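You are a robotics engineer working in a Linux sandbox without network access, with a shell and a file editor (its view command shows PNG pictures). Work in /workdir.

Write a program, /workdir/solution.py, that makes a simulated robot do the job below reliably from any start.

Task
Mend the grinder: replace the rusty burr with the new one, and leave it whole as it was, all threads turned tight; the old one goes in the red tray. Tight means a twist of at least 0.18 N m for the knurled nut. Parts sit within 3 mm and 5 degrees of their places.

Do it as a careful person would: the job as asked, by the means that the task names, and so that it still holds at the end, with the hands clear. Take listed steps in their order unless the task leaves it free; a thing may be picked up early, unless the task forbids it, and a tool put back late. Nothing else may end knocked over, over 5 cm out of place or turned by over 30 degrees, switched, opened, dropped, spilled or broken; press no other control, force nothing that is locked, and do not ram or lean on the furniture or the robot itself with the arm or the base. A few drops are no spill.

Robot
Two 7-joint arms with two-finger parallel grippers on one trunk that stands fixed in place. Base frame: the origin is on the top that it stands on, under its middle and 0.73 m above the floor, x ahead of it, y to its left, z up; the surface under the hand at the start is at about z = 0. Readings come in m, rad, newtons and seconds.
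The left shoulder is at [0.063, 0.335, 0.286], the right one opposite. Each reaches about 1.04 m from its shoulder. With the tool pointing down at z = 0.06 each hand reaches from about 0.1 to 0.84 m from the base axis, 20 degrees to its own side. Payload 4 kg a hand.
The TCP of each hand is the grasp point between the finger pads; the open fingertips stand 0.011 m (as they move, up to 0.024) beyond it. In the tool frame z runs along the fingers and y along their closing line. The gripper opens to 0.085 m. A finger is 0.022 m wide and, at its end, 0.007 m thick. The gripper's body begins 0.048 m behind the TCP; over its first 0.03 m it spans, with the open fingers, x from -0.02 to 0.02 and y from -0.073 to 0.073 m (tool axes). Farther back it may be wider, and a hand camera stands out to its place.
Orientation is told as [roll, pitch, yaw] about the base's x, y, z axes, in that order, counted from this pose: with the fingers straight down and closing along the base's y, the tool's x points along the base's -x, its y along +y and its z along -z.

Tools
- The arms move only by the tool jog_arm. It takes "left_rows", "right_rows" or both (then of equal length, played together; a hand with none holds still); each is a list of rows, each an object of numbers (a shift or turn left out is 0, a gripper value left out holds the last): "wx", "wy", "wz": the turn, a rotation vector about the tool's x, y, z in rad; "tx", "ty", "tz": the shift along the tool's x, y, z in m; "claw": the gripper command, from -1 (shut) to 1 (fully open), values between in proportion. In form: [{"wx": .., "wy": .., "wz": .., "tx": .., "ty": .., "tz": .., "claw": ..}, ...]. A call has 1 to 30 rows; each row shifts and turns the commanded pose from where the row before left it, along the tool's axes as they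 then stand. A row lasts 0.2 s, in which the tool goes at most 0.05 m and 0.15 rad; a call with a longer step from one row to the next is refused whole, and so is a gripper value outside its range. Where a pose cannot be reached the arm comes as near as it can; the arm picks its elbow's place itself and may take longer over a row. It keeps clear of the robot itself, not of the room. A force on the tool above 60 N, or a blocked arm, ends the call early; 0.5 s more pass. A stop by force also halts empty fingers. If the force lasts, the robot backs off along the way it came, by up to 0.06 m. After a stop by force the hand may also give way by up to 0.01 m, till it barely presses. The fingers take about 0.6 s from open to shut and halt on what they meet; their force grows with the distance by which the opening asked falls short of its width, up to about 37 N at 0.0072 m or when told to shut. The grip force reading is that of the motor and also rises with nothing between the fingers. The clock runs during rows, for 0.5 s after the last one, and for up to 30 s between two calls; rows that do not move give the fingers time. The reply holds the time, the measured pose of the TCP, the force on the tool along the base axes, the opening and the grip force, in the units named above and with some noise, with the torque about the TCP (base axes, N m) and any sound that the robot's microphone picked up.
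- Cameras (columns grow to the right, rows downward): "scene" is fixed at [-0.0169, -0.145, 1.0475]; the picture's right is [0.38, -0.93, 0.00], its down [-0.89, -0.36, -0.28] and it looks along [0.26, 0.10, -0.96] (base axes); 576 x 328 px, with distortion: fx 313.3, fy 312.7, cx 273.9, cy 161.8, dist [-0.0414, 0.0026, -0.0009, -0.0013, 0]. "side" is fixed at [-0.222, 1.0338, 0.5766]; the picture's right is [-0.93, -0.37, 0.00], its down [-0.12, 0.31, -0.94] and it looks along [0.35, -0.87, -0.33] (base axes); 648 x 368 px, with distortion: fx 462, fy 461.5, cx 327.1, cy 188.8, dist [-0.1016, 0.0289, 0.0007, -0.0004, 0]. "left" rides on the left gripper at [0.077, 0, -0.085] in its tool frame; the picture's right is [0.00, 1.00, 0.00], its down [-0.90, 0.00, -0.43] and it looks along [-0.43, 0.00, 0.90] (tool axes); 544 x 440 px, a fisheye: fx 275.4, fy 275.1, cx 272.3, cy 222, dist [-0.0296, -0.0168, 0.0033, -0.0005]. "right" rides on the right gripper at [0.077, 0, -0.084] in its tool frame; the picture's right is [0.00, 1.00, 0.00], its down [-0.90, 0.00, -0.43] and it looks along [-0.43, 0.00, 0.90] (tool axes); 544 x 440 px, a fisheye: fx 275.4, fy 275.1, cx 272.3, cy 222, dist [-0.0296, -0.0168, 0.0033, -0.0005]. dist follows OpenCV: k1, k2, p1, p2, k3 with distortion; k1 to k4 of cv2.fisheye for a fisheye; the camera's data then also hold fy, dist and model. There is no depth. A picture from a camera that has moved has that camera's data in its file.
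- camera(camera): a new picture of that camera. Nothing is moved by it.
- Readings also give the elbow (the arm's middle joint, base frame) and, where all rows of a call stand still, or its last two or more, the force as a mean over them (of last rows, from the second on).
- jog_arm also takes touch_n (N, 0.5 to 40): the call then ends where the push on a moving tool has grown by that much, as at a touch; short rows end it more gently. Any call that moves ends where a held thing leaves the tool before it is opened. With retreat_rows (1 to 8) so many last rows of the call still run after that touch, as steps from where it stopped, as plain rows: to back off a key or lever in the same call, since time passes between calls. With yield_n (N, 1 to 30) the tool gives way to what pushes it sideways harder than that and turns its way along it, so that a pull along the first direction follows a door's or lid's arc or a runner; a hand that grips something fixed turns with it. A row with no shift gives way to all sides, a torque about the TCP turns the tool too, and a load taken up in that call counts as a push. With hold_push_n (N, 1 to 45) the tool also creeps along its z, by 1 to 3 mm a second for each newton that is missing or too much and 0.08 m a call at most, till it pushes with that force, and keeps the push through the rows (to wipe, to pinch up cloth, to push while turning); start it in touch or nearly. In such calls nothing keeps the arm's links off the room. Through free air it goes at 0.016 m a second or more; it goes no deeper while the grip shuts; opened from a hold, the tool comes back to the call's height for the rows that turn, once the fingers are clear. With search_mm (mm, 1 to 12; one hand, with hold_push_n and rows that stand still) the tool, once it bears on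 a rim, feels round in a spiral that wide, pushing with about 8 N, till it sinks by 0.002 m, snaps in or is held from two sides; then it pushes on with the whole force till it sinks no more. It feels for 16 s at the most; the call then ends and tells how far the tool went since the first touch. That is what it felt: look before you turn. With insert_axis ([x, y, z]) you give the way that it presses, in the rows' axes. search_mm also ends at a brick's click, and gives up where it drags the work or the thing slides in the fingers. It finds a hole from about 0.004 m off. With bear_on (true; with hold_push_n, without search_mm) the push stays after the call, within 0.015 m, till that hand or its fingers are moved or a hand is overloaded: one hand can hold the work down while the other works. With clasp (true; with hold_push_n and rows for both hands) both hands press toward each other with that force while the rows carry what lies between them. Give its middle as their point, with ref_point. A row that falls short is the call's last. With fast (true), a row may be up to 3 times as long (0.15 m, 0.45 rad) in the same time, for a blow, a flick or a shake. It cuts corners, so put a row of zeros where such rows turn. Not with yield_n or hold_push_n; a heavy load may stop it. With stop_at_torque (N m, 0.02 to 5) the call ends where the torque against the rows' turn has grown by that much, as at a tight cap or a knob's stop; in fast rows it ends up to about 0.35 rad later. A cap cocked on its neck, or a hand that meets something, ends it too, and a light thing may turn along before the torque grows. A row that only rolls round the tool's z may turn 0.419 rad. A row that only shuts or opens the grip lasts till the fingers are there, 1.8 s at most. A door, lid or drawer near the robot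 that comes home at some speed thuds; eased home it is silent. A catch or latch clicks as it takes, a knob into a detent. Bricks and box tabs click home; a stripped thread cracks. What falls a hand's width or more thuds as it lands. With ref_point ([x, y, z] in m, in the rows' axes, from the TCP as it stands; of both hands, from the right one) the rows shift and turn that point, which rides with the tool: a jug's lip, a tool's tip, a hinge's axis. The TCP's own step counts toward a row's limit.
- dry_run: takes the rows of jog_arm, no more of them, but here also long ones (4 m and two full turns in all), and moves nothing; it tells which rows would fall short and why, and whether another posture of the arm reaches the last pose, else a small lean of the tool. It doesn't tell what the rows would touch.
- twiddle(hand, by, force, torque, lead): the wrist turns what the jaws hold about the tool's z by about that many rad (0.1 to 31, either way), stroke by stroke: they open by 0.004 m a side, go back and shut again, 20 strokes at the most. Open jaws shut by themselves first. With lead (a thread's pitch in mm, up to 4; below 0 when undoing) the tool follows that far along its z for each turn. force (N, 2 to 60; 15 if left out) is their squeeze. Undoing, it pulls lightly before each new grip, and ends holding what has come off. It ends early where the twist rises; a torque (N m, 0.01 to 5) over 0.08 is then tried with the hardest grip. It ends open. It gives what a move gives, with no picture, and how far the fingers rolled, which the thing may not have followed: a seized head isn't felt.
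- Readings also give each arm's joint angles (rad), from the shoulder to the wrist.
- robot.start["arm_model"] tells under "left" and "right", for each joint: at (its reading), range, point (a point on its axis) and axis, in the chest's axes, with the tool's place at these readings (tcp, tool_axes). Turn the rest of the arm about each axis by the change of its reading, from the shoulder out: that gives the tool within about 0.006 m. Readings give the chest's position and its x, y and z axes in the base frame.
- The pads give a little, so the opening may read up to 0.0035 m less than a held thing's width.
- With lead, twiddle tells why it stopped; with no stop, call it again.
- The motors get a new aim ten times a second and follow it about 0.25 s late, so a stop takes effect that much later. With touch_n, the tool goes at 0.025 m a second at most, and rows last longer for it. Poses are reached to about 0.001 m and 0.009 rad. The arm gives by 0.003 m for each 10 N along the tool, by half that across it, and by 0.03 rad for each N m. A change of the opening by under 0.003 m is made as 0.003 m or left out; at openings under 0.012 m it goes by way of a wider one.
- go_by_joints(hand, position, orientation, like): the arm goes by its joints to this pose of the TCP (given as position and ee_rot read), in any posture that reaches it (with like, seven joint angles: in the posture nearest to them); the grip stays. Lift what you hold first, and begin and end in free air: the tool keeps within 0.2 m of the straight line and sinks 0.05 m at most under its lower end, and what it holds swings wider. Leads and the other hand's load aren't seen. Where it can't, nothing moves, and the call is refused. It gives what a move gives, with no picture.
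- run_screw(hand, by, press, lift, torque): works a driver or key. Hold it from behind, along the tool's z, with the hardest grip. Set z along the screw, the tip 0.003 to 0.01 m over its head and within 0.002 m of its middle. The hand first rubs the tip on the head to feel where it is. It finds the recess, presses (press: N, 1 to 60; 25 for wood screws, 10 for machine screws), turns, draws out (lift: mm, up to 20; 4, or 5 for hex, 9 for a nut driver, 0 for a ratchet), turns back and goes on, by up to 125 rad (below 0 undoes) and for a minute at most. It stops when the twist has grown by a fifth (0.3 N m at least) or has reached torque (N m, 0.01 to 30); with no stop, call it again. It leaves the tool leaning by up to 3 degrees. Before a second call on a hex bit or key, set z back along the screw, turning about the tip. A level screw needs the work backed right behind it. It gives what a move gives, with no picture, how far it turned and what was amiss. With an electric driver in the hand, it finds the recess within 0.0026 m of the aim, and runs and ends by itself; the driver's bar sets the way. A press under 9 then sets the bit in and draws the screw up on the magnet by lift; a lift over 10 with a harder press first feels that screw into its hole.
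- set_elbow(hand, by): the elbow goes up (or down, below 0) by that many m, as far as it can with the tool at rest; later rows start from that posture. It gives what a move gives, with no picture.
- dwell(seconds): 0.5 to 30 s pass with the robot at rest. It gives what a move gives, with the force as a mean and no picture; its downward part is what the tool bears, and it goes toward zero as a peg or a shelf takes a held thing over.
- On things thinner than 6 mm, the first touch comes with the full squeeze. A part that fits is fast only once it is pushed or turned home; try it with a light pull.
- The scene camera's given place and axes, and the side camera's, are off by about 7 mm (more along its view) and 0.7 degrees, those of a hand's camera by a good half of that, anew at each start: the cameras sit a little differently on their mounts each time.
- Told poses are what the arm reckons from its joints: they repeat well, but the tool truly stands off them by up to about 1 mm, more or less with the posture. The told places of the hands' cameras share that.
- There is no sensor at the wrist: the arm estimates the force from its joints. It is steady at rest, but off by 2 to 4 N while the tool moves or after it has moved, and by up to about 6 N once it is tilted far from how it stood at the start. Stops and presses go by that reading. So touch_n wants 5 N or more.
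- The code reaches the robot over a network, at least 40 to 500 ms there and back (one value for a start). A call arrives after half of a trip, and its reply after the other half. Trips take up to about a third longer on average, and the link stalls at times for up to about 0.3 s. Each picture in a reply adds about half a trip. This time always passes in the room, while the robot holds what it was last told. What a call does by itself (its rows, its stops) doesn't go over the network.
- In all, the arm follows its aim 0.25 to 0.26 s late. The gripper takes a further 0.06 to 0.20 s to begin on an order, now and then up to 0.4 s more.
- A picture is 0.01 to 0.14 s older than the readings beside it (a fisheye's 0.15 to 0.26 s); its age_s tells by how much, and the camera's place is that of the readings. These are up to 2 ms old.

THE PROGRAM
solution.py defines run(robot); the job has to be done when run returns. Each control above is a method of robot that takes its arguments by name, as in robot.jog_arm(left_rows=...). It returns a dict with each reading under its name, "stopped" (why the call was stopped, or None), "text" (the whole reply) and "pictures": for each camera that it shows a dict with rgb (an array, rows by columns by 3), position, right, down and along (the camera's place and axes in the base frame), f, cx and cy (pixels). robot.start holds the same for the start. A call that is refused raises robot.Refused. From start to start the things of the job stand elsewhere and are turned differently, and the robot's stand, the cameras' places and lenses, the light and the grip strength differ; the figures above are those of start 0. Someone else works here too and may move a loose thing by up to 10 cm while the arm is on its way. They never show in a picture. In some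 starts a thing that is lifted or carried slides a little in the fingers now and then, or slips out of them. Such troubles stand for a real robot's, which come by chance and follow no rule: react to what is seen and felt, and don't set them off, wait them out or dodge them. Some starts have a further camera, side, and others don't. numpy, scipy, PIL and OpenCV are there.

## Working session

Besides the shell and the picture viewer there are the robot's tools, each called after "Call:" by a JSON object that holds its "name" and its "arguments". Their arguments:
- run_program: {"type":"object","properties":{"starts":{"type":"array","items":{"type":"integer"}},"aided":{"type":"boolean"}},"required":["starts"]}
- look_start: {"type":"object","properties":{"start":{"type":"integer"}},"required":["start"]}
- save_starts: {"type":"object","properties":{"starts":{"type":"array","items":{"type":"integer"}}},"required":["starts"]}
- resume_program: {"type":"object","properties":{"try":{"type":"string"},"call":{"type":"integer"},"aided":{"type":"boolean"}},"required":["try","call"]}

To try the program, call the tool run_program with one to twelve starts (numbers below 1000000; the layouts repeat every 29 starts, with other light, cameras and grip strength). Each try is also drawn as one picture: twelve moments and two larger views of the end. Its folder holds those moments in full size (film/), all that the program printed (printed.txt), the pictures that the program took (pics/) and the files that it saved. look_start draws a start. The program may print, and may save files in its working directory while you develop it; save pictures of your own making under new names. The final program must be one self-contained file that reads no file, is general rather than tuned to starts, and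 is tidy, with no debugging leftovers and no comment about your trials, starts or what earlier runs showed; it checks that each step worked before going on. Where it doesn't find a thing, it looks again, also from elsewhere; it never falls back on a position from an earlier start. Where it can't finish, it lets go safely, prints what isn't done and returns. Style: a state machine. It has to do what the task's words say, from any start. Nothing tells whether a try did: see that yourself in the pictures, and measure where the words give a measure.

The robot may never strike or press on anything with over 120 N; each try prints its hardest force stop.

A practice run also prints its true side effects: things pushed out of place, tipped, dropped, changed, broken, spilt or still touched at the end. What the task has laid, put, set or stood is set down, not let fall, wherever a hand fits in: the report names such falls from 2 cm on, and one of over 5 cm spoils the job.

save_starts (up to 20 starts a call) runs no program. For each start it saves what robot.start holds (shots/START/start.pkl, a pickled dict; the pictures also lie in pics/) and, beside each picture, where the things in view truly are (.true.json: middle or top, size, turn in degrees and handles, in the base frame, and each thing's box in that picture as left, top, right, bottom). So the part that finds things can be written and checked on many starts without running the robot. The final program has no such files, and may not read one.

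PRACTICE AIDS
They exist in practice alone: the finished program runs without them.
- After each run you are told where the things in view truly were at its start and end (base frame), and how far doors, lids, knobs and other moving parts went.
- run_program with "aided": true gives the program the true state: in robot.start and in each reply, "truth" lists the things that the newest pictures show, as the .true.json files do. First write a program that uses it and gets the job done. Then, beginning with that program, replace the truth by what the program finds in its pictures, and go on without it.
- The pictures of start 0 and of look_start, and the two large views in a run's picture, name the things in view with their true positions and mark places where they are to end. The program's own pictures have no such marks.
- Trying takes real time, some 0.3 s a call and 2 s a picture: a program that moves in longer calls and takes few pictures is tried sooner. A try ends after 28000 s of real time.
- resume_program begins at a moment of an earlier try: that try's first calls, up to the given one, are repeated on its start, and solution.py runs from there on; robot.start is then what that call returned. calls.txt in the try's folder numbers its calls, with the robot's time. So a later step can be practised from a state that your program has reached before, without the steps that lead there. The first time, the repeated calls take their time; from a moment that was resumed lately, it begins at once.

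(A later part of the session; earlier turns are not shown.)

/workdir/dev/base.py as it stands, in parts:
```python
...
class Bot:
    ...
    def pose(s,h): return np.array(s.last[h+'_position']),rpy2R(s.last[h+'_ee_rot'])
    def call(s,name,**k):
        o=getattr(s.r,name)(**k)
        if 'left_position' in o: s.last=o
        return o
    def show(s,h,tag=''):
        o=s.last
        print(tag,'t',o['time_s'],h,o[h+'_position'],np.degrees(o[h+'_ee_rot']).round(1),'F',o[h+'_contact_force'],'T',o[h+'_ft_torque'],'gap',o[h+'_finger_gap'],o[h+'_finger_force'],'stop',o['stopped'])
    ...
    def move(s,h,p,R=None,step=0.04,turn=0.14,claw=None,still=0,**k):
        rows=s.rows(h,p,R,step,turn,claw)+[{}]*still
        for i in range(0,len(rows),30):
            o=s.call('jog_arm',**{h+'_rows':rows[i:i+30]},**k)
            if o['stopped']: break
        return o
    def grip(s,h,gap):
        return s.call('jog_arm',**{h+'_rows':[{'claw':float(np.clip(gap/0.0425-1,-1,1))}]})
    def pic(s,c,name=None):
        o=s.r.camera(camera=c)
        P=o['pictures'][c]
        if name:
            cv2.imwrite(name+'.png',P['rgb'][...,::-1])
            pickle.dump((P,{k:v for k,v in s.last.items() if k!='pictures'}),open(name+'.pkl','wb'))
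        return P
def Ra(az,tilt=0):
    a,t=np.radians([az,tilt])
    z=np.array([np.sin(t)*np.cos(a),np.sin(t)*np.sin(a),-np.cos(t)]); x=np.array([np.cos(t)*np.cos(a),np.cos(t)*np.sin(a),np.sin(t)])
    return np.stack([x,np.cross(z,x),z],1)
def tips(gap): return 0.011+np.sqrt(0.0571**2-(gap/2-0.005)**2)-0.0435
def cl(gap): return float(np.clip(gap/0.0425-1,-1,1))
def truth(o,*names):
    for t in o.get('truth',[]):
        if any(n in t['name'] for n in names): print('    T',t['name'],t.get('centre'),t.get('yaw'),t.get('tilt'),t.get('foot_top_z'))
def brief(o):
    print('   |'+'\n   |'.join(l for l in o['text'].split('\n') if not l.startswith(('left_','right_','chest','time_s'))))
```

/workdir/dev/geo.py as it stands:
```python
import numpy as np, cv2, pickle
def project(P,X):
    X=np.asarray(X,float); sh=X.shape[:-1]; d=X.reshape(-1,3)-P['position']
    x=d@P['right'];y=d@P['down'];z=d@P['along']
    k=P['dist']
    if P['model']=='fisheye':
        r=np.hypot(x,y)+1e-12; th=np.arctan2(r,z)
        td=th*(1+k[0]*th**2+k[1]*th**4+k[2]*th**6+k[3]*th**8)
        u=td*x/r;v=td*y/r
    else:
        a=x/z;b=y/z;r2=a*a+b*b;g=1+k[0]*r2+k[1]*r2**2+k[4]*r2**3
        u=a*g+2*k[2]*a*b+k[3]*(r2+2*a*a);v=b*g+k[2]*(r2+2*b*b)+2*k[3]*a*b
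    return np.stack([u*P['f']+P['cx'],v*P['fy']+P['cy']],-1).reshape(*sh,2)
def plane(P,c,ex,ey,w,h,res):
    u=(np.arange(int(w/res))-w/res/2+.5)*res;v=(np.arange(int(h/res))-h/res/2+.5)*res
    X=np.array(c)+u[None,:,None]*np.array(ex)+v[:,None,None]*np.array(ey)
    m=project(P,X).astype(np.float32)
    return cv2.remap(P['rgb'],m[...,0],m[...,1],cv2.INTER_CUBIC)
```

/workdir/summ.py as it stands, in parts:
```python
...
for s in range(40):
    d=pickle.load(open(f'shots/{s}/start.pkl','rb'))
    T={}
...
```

View /tmp/m.png

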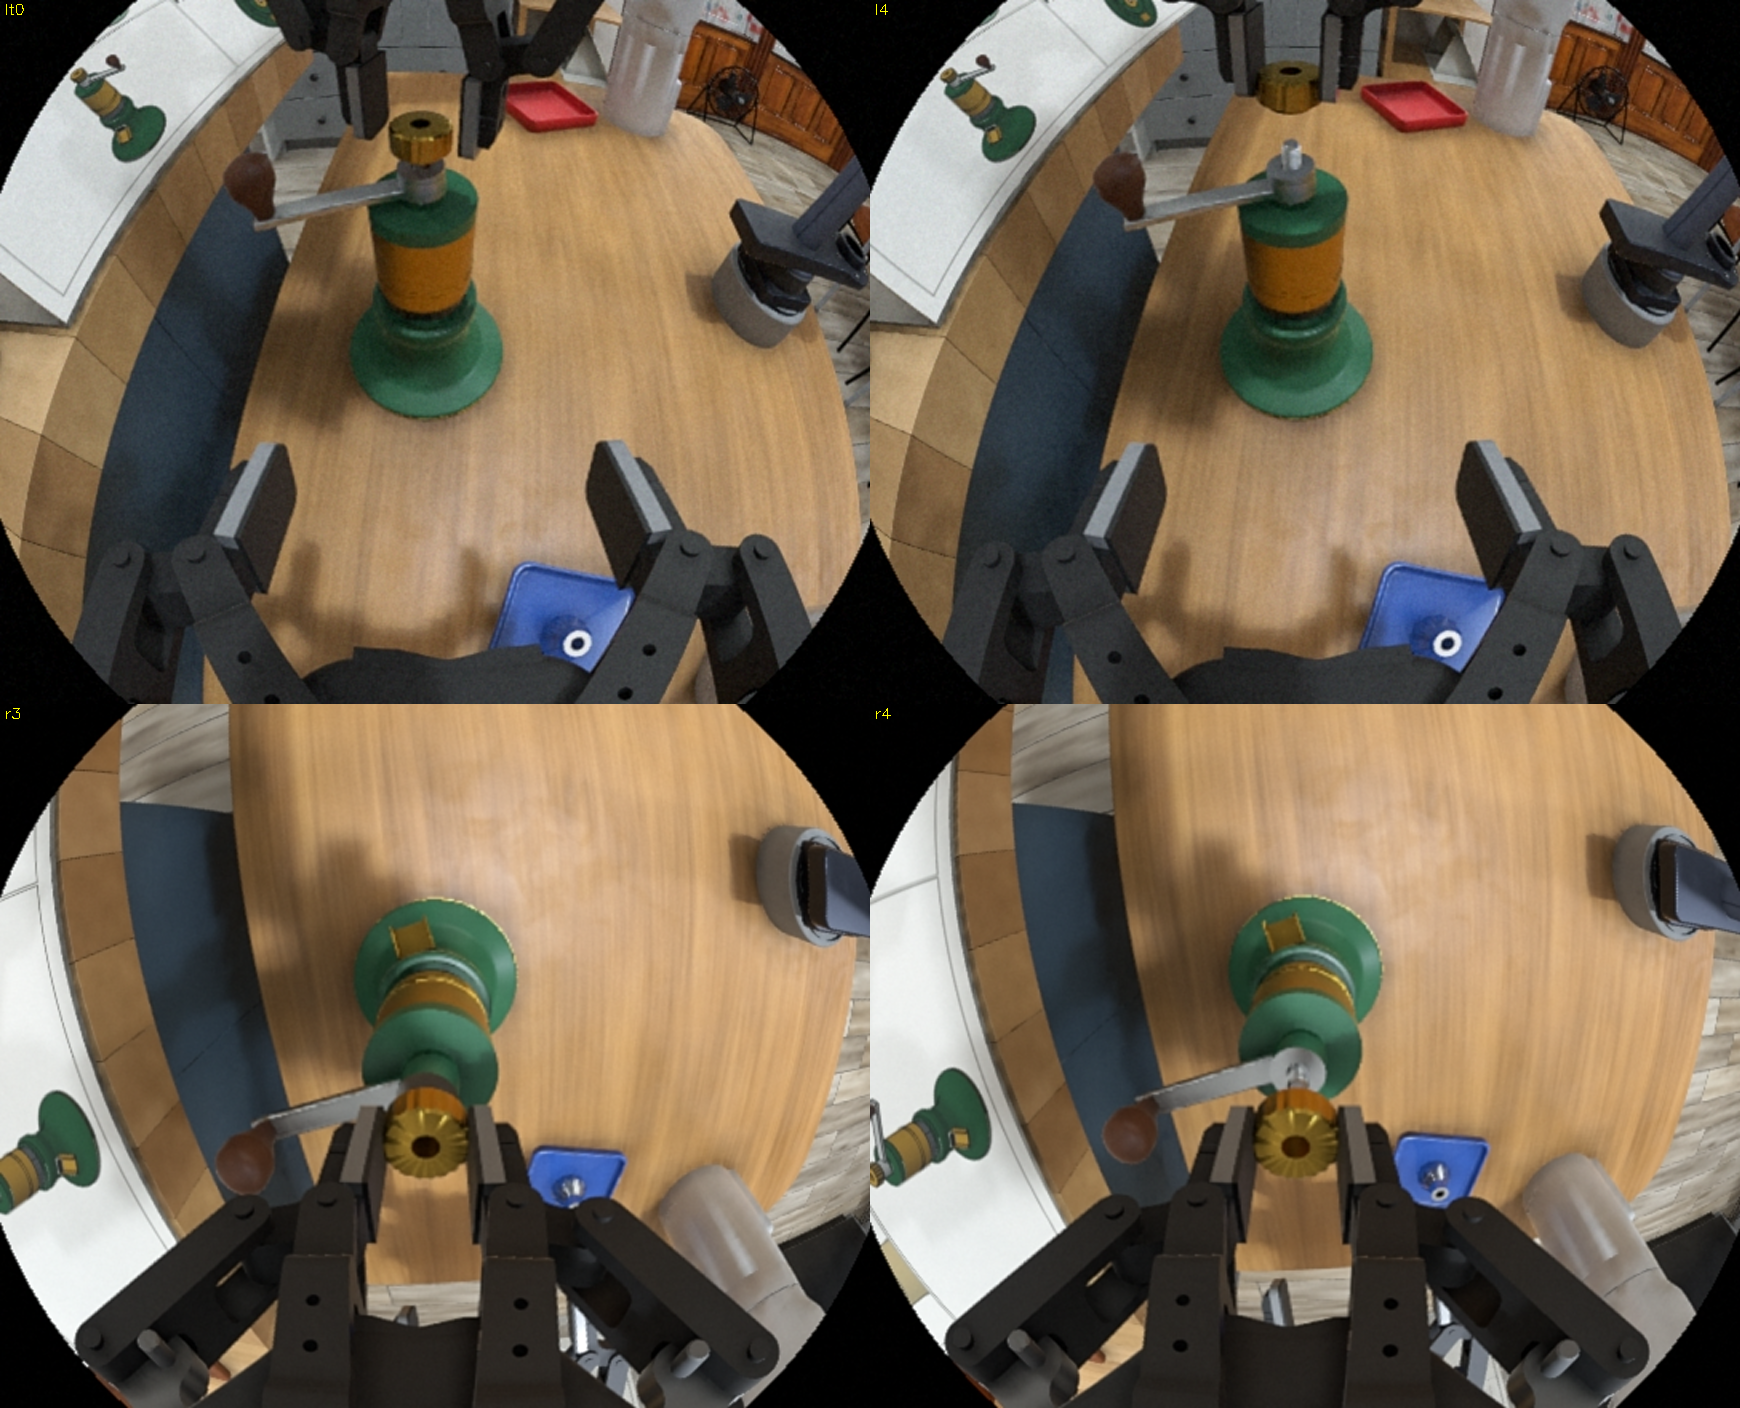

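```bash
cd /workdir; python3 - <<'E'
import sys; sys.path.insert(0,'dev')
from geo import *
L=[]
for s,c in [(0,'scene'),(3,'scene'),(27,'scene'),(0,'left'),(3,'right'),(27,'left')]:
    d=pickle.load(open(f'shots/{s}/start.pkl','rb'))
    im=plane(d['pictures'][c],[0.15,0,0],[0,-1,0],[-1,0,0],1.1,0.8,0.0018)[...,::-1].copy()
    for x in np.arange(-0.2,0.51,0.1):
        v=int((0.55-x)/0.0018); cv2.line(im,(0,v),(im.shape[1],v),(255,255,0),1); cv2.putText(im,f'{x:.1f}',(0,v),0,0.4,(0,0,255))
    for y in np.arange(-0.5,0.51,0.1):
        u=int((0.55-y)/0.0018); cv2.line(im,(u,0),(u,im.shape[0]),(255,255,0),1); cv2.putText(im,f'{y:.1f}',(u,10),0,0.4,(0,0,255))
    L.append(im)
cv2.imwrite('/tmp/m.png',np.vstack([np.hstack(L[:3]),np.hstack(L[3:])]))
E
```

```text
(no output)
```

View /tmp/m.png

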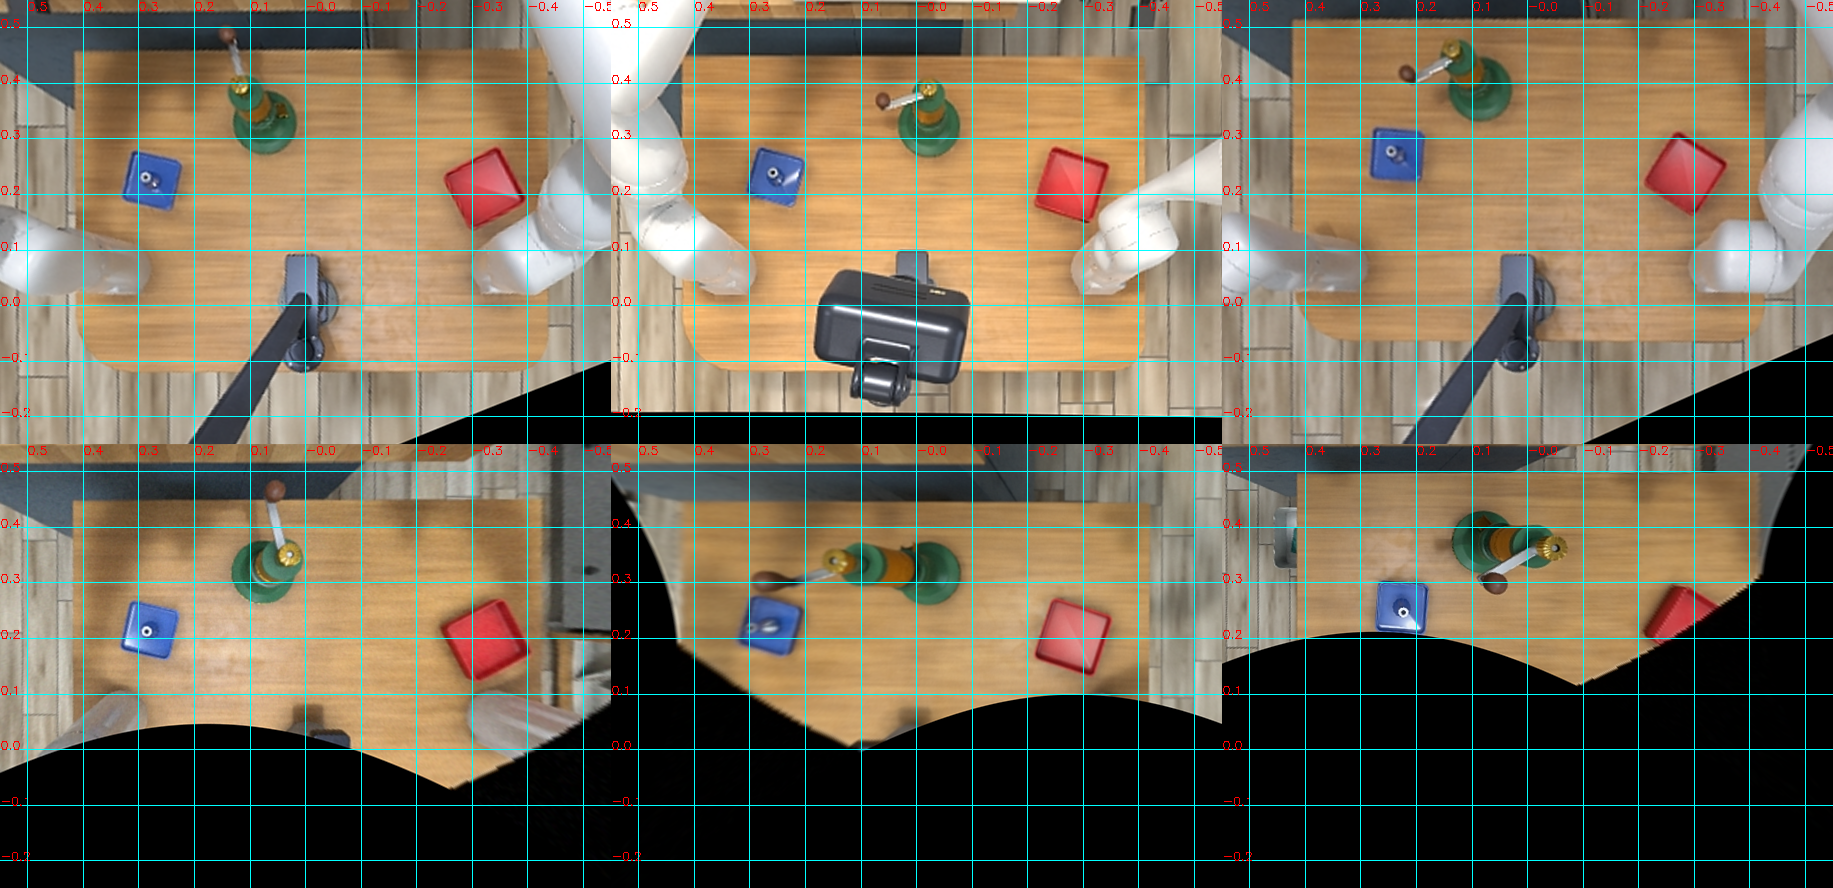

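```bash
cd /workdir; cat > dev/e5.py <<'E'
def azof(R): return np.degrees(np.arctan2(R[1,0],R[0,0]))
def run(robot):
    b=Bot(robot); H='right'
    T={t['name']:t for t in robot.start['truth']}
    G=np.array(T['knurled nut']['centre'])*[1,1,0]; B=np.array(T['new burr']['centre'])*[1,1,0]; RT=np.array(T['scrap']['top'])
    cy=T['grinder crank']['yaw']
    Z=np.array([0,0,1.])
    def snap(n,*names,left=True):
        b.pic(H,'r_'+n)
        if left: b.pic('left','l_'+n)
        b.show(H,n); print('    q',b.last['right_joint angles'],b.last['right_elbow']); truth(b.r.camera(camera=H) if False else b.lastcam,*names)
    oc=b.pic
    def pic(c,name=None):
        o=b.r.camera(camera=c); b.lastcam=o; P=o['pictures'][c]
        cv2.imwrite(name+'.png',P['rgb'][...,::-1]); pickle.dump((P,{k:v for k,v in b.last.items() if k!='pictures'},o.get('truth')),open(name+'.pkl','wb'))
    b.pic=pic
    def fine(p,R,**k):
        b.move(H,p,R,**k); e0=b.pose(H)[0]-p
        b.move(H,p,R); e1=b.pose(H)[0]-p
        print('    err',(e0*1000).round(1),(e1*1000).round(1),np.degrees(Rot.from_matrix(b.pose(H)[1].T@R).as_rotvec()).round(2))
    b.move('left',[0.32,0.25,0.33],Ra(170))
    b.move('left',G+[0.11,0.17,0.24],Ra(237,20)); b.move('left',G+[0.10,0.155,0.19],Ra(237,55)); b.show('left'); print(b.last['left_joint angles'])
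    b.move(H,[0.3,-0.15,0.34],Ra(120),claw=cl(0.04))
    fine(G+Z*0.2+[0.004,-0.007,0],Ra(120,42)); snap('top0','nut')
    fine(G+Z*0.24,Ra(65)); snap('top1',left=False)
    j=b.last['right_joint angles'][6]; print('j7',j)
    z=0.168+tips(0.026)
    def roll(a):
        n=int(np.ceil(abs(a)/0.41)); return [{'wz':a/n}]*n
    b.call('jog_arm',right_rows=roll(j+2.7)); b.show(H); print(b.last['right_joint angles'])
    R=b.pose(H)[1]; az0=azof(R)
    fine(G+Z*z,Ra(az0),step=0.02)
    for i in range(10):
        b.call('jog_arm',right_rows=[{'claw':-1}]); b.show(H,'shut')
        b.call('jog_arm',right_rows=roll(-5.4)+[{'tz':-0.001}]); b.show(H,'turned')
        if i>=5:
            b.call('jog_arm',right_rows=[{'tz':-0.002},{},{}]); b.show(H,'pull')
            pic(H,f'r_u{i}'); truth(b.lastcam,'nut','iron')
            if b.last['right_contact_force'][2]>-3: break
            b.call('jog_arm',right_rows=[{'tz':0.002}])
        b.call('jog_arm',right_rows=[{'claw':cl(0.036)}]+roll(5.4)); b.show(H,'back'); print(b.last['right_joint angles'])
    p,R=b.pose(H); nutz=p[2]
    b.move(H,p+Z*0.03,R,step=0.015); b.call('jog_arm',right_rows=roll(2.7)); snap('nut_up','nut')
    def setdown(xy,z,R,name,opening):
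        b.move(H,[xy[0],xy[1],b.pose(H)[0][2]],R)
        b.move(H,[xy[0],xy[1],z+0.008],R); b.show(H,'over')
        b.move(H,[xy[0],xy[1],z-0.008],R,step=0.0012,touch_n=5); b.show(H,'touch'); brief(b.last)
        pic(H,'r_'+name+'_down')
        b.grip(H,opening); b.move(H,b.pose(H)[0]+Z*0.04,R,still=1); pic(H,'r_'+name+'_left'); truth(b.lastcam,name,'iron')
    setdown((0.34,-0.14),0.0285,Ra(60),'nut',0.04)
    # crank
    b.move(H,b.pose(H)[0]*[1,1,0]+Z*0.24,Ra(60)); fine(G+Z*0.23,Ra(cy)); snap('crank0')
    z=0.153+tips(0.02); fine(G+Z*z,Ra(cy),step=0.02); b.grip(H,0); snap('crank1','grinder crank')
    b.move(H,G+Z*(z+0.04),Ra(cy),step=0.008,still=1); snap('crank2','grinder crank','lid')
    b.move(H,G+Z*(z+0.07),Ra(cy))
    setdown((0.13,0.10),z-0.150,Ra(90),'grinder crank',0.04)
    # lid
    b.move(H,b.pose(H)[0]*[1,1,0]+Z*0.24,Ra(60),claw=cl(0.07)); fine(G+Z*0.22,Ra(60)); snap('lid0')
    z=0.138+tips(0.053); fine(G+Z*z,Ra(60),step=0.02); b.grip(H,0); snap('lid1','lid')
    b.move(H,G+Z*(z+0.06),Ra(60),step=0.008,still=1); snap('lid2','lid','hopper')
    b.move(H,G+Z*(z+0.08),Ra(60))
    setdown((0.34,-0.23),z-0.131,Ra(60),'lid',0.07)
    # hopper
    b.move(H,b.pose(H)[0]*[1,1,0]+Z*0.24,Ra(60),claw=cl(0.07)); fine(G+Z*0.21,Ra(60)); snap('hop0')
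    z=0.119+tips(0.053); fine(G+Z*z,Ra(60),step=0.02); b.grip(H,0); snap('hop1','hopper')
    b.move(H,G+Z*(z+0.015),Ra(60),step=0.004,still=2); snap('hop15','hopper','ring')
    b.move(H,G+Z*(z+0.105),Ra(60),step=0.02,still=1); snap('hop2','hopper','ring')
    setdown((0.34,-0.04),z-0.087,Ra(60),'brass',0.07)
    # ring
    R=Ra(120,42); f=np.array([np.cos(np.radians(120)),np.sin(np.radians(120)),0])
    b.move(H,b.pose(H)[0]*[1,1,0]+Z*0.24,Ra(60),claw=cl(0.065)); fine(G-0.007*f+Z*0.2,R); snap('ring0')
    z=0.079+0.0074+0.743*tips(0.045); fine(G-0.007*f+Z*z,R,step=0.02); snap('ring05'); b.grip(H,0); snap('ring1','ring')
    b.move(H,G-0.007*f+Z*(z+0.02),R,step=0.004,still=2); snap('ring15','ring','burr')
    b.move(H,G-0.007*f+Z*(z+0.125),R,step=0.02,still=1); snap('ring2','ring','burr')
    setdown((0.34,0.07),z-0.07,Ra(90,42),'ring',0.065)
    b.move(H,b.pose(H)[0]*[1,1,0]+Z*0.22,Ra(90,42),claw=cl(0.04)); fine(G-0.008*f+Z*0.2,R); snap('burr0','burr')
    z=0.091+0.0074+0.743*tips(0.016); fine(G-0.008*f+Z*z,R,step=0.02); snap('burr05'); b.grip(H,0); snap('burr1','burr')
    b.move(H,G-0.008*f+Z*(z+0.02),R,step=0.004,still=2); snap('burr15','burr')
    b.move(H,G-0.008*f+Z*(z+0.125),R,step=0.02,still=1); snap('burr2','burr')
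    b.move(H,[0.23,-0.15,z+0.125],Ra(135,42))
    setdown(RT[:2],z-0.07+0.004,Ra(160,42),'burr',0.04)
    print(b.last['right_joint angles'],b.last['right_elbow'])
    b.move(H,[0.23,-0.15,z+0.125],Ra(135,42)); fine(G-0.008*f+Z*0.2,R); snap('bare','burr')
    fine(G-0.008*f+Z*0.12,R); snap('bare1')
    fine(G-0.008*f+Z*0.22,R)
E
cat dev/base.py dev/e5.py > solution.py
```

```text
(no output)
```

Call:
{"name": "run_program", "arguments": {"starts": [2], "aided": true}}

```text
start 2: the program ran to its end; ended at 237 s after 183 calls; force stops 0; side effects: none; picture: runs/007_start2/film.png
truly, at the start (base frame, m): iron spice grinder middle [0.215, -0.005, 0.089], turned 90.0 degrees; new burr middle [0.204, 0.248, 0.019], turned -75.0 degrees; ring burr middle [0.215, -0.005, 0.082], turned 90.0 degrees; brass hopper middle [0.215, -0.005, 0.112], turned 90.0 degrees; hopper lid middle [0.215, -0.005, 0.14], turned 90.0 degrees; grinder crank middle [0.215, 0.033, 0.17], turned 90.0 degrees; knurled nut middle [0.215, -0.005, 0.172], turned 90.0 degrees; scrap top [0.206, -0.269, 0.004], turned -104.0 degrees; grinder leaflet middle [0.557, -0.025, 0.303], turned -90.0 degrees; coffee mill drawer middle [0.59, 0.243, 0.214], slid to -0.0 (shut 0.0, open 0.07); coffee mill crank middle [0.648, 0.27, 0.358], turned to -0.0 degrees (shut 0.0, open 360.0); coffee mill middle [0.59, 0.27, 0.253], turned 0.0 degrees; red tray middle [0.206, -0.269, 0.011], turned -104.0 degrees; sponge middle [0.72, 0.17, 0.186], turned 170.0 degrees
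truly, at the end (base frame, m): iron spice grinder middle [0.215, -0.005, 0.089], turned 90.0 degrees; new burr middle [0.204, 0.248, 0.019], turned -75.0 degrees; ring burr middle [0.341, 0.077, 0.012], turned 61.0 degrees; brass hopper middle [0.339, -0.04, 0.025], turned 90.0 degrees; hopper lid middle [0.34, -0.229, 0.01], turned 90.0 degrees; grinder crank middle [0.13, 0.137, 0.02], turned 90.0 degrees; knurled nut middle [0.34, -0.14, 0.008], turned -84.0 degrees; rusty burr middle [0.198, -0.266, 0.019], turned 137.0 degrees; scrap top [0.206, -0.269, 0.004], turned -104.0 degrees; blue spares dish middle [0.204, 0.248, 0.006], turned -75.0 degrees; coffee mill drawer middle [0.59, 0.243, 0.214], slid to -0.0 (shut 0.0, open 0.07); grinder leaflet middle [0.557, -0.025, 0.303], turned -90.0 degrees; coffee mill middle [0.59, 0.27, 0.253], turned 0.0 degrees; red tray middle [0.206, -0.269, 0.011], turned -104.0 degrees; coffee mill crank middle [0.648, 0.27, 0.358], turned to -0.0 degrees (shut 0.0, open 360.0); sponge middle [0.72, 0.17, 0.186], turned 170.0 degrees
truly, parts that move: coffee mill drawer slides from 0 (shut) to 70 (open) mm: -0 at the start, -0 to -0 on the way, -0 at the end; coffee mill crank turns from 0 (shut) to 360 (open) degrees: -0 at the start, -0 to -0 on the way, -0 at the end; pepper mill crank turns from 0 (shut) to 360 (open) degrees: 0 at the start, 0 to 0 on the way, 0 at the end
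, 0.1, -2.0] T [-0.03, -0.02, -0.42] gap 0.015 33.2 stop None
    q [-0.239, 0.752, -1.037, 2.309, -0.337, 0.314, 1.787] [0.3339, -0.4051, 0.597]
    T new burr [0.204, 0.248, 0.019] -75.0 0 [0.004, 0.034]
    T ring burr [0.341, 0.077, 0.012] 61.0 0 [0.0, 0.024]
    T rusty burr [0.215, -0.005, 0.104] 96.0 0 [0.089, 0.119]
burr2 t 218.0 right [0.2187, -0.0111, 0.2416] [  0.   41.9 -59.9] F [-0.7, -0.4, -2.9] T [-0.02, 0.13, -0.29] gap 0.015 32.9 stop None
    q [-0.452, 0.478, -1.25, 2.161, -0.415, 0.698, 1.677] [0.2251, -0.4211, 0.6619]
    T new burr [0.204, 0.248, 0.019] -75.0 0 [0.004, 0.034]
    T ring burr [0.341, 0.077, 0.012] 61.0 0 [0.0, 0.024]
    T rusty burr [0.215, -0.004, 0.209] 97.0 0 [0.194, 0.224]
over t 223.3 right [0.206, -0.2701, 0.0597] [ -0.2  41.9 -20.1] F [-1.8, 2.5, -2.3] T [-0.32, -0.02, 0.17] gap 0.015 33.1 stop None
touch t 225.9 right [0.2054, -0.2689, 0.0513] [ -0.2  41.9 -20.1] F [-1.5, 1.2, -0.8] T [-0.01, 0.07, 0.11] gap 0.015 32.8 stop stopped in row 10 (right hand): the force on the tool changed by as much as was asked; the commanded pose now lies on the row's line, as far along as the tool got
   |right joints allow a turn about the tool's z of: [6.283, -1.92]
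   |stopped in row 10 (right hand): the force on the tool changed by as much as was asked; the commanded pose now lies on the row's line, as far along as the tool got
    T iron spice grinder [0.215, -0.005, 0.089] 90.0 0 [0.0, 0.177]
    T new burr [0.204, 0.248, 0.019] -75.0 0 [0.004, 0.034]
    T ring burr [0.341, 0.077, 0.012] 61.0 0 [0.0, 0.024]
    T rusty burr [0.198, -0.266, 0.019] 137.0 0 [0.004, 0.034]
[-0.705, 0.97, -1.03, 2.192, 0.407, 1.058, 2.128] [0.316, -0.56, 0.528]
    err [-0.3 -0.4  0.3] [0.7 0.5 0.7] [ 0.36 -0.28 -0.2 ]
bare t 232.8 right [0.2197, -0.0114, 0.2007] [  0.2  42.3 -60.3] F [-0.1, -0.5, -1.1] T [0.06, -0.02, -0.14] gap 0.0401 0.1 stop None
    q [-0.391, 0.625, -1.232, 2.232, -0.274, 0.517, 1.599] [0.2789, -0.4309, 0.631]
    T new burr [0.204, 0.248, 0.019] -75.0 0 [0.004, 0.034]
    T ring burr [0.341, 0.077, 0.012] 61.0 0 [0.0, 0.024]
    T rusty burr [0.198, -0.266, 0.019] 137.0 0 [0.004, 0.034]
    err [ 0.5  0.3 -0.8] [0.1 0.1 0.7] [0.22 0.23 0.01]
bare1 t 235.0 right [0.2191, -0.0118, 0.1207] [  0.2  41.8 -60. ] F [-0.8, -0.5, -0.5] T [-0.07, -0.04, -0.27] gap 0.0401 0.0 stop None
    q [-0.229, 0.817, -1.044, 2.316, -0.173, 0.255, 1.649] [0.3529, -0.4069, 0.578]
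    err [-0.4 -1.  -0.3] [ 0.2  0.4 -0.1] [-0.24 -0.17  0.14]
```

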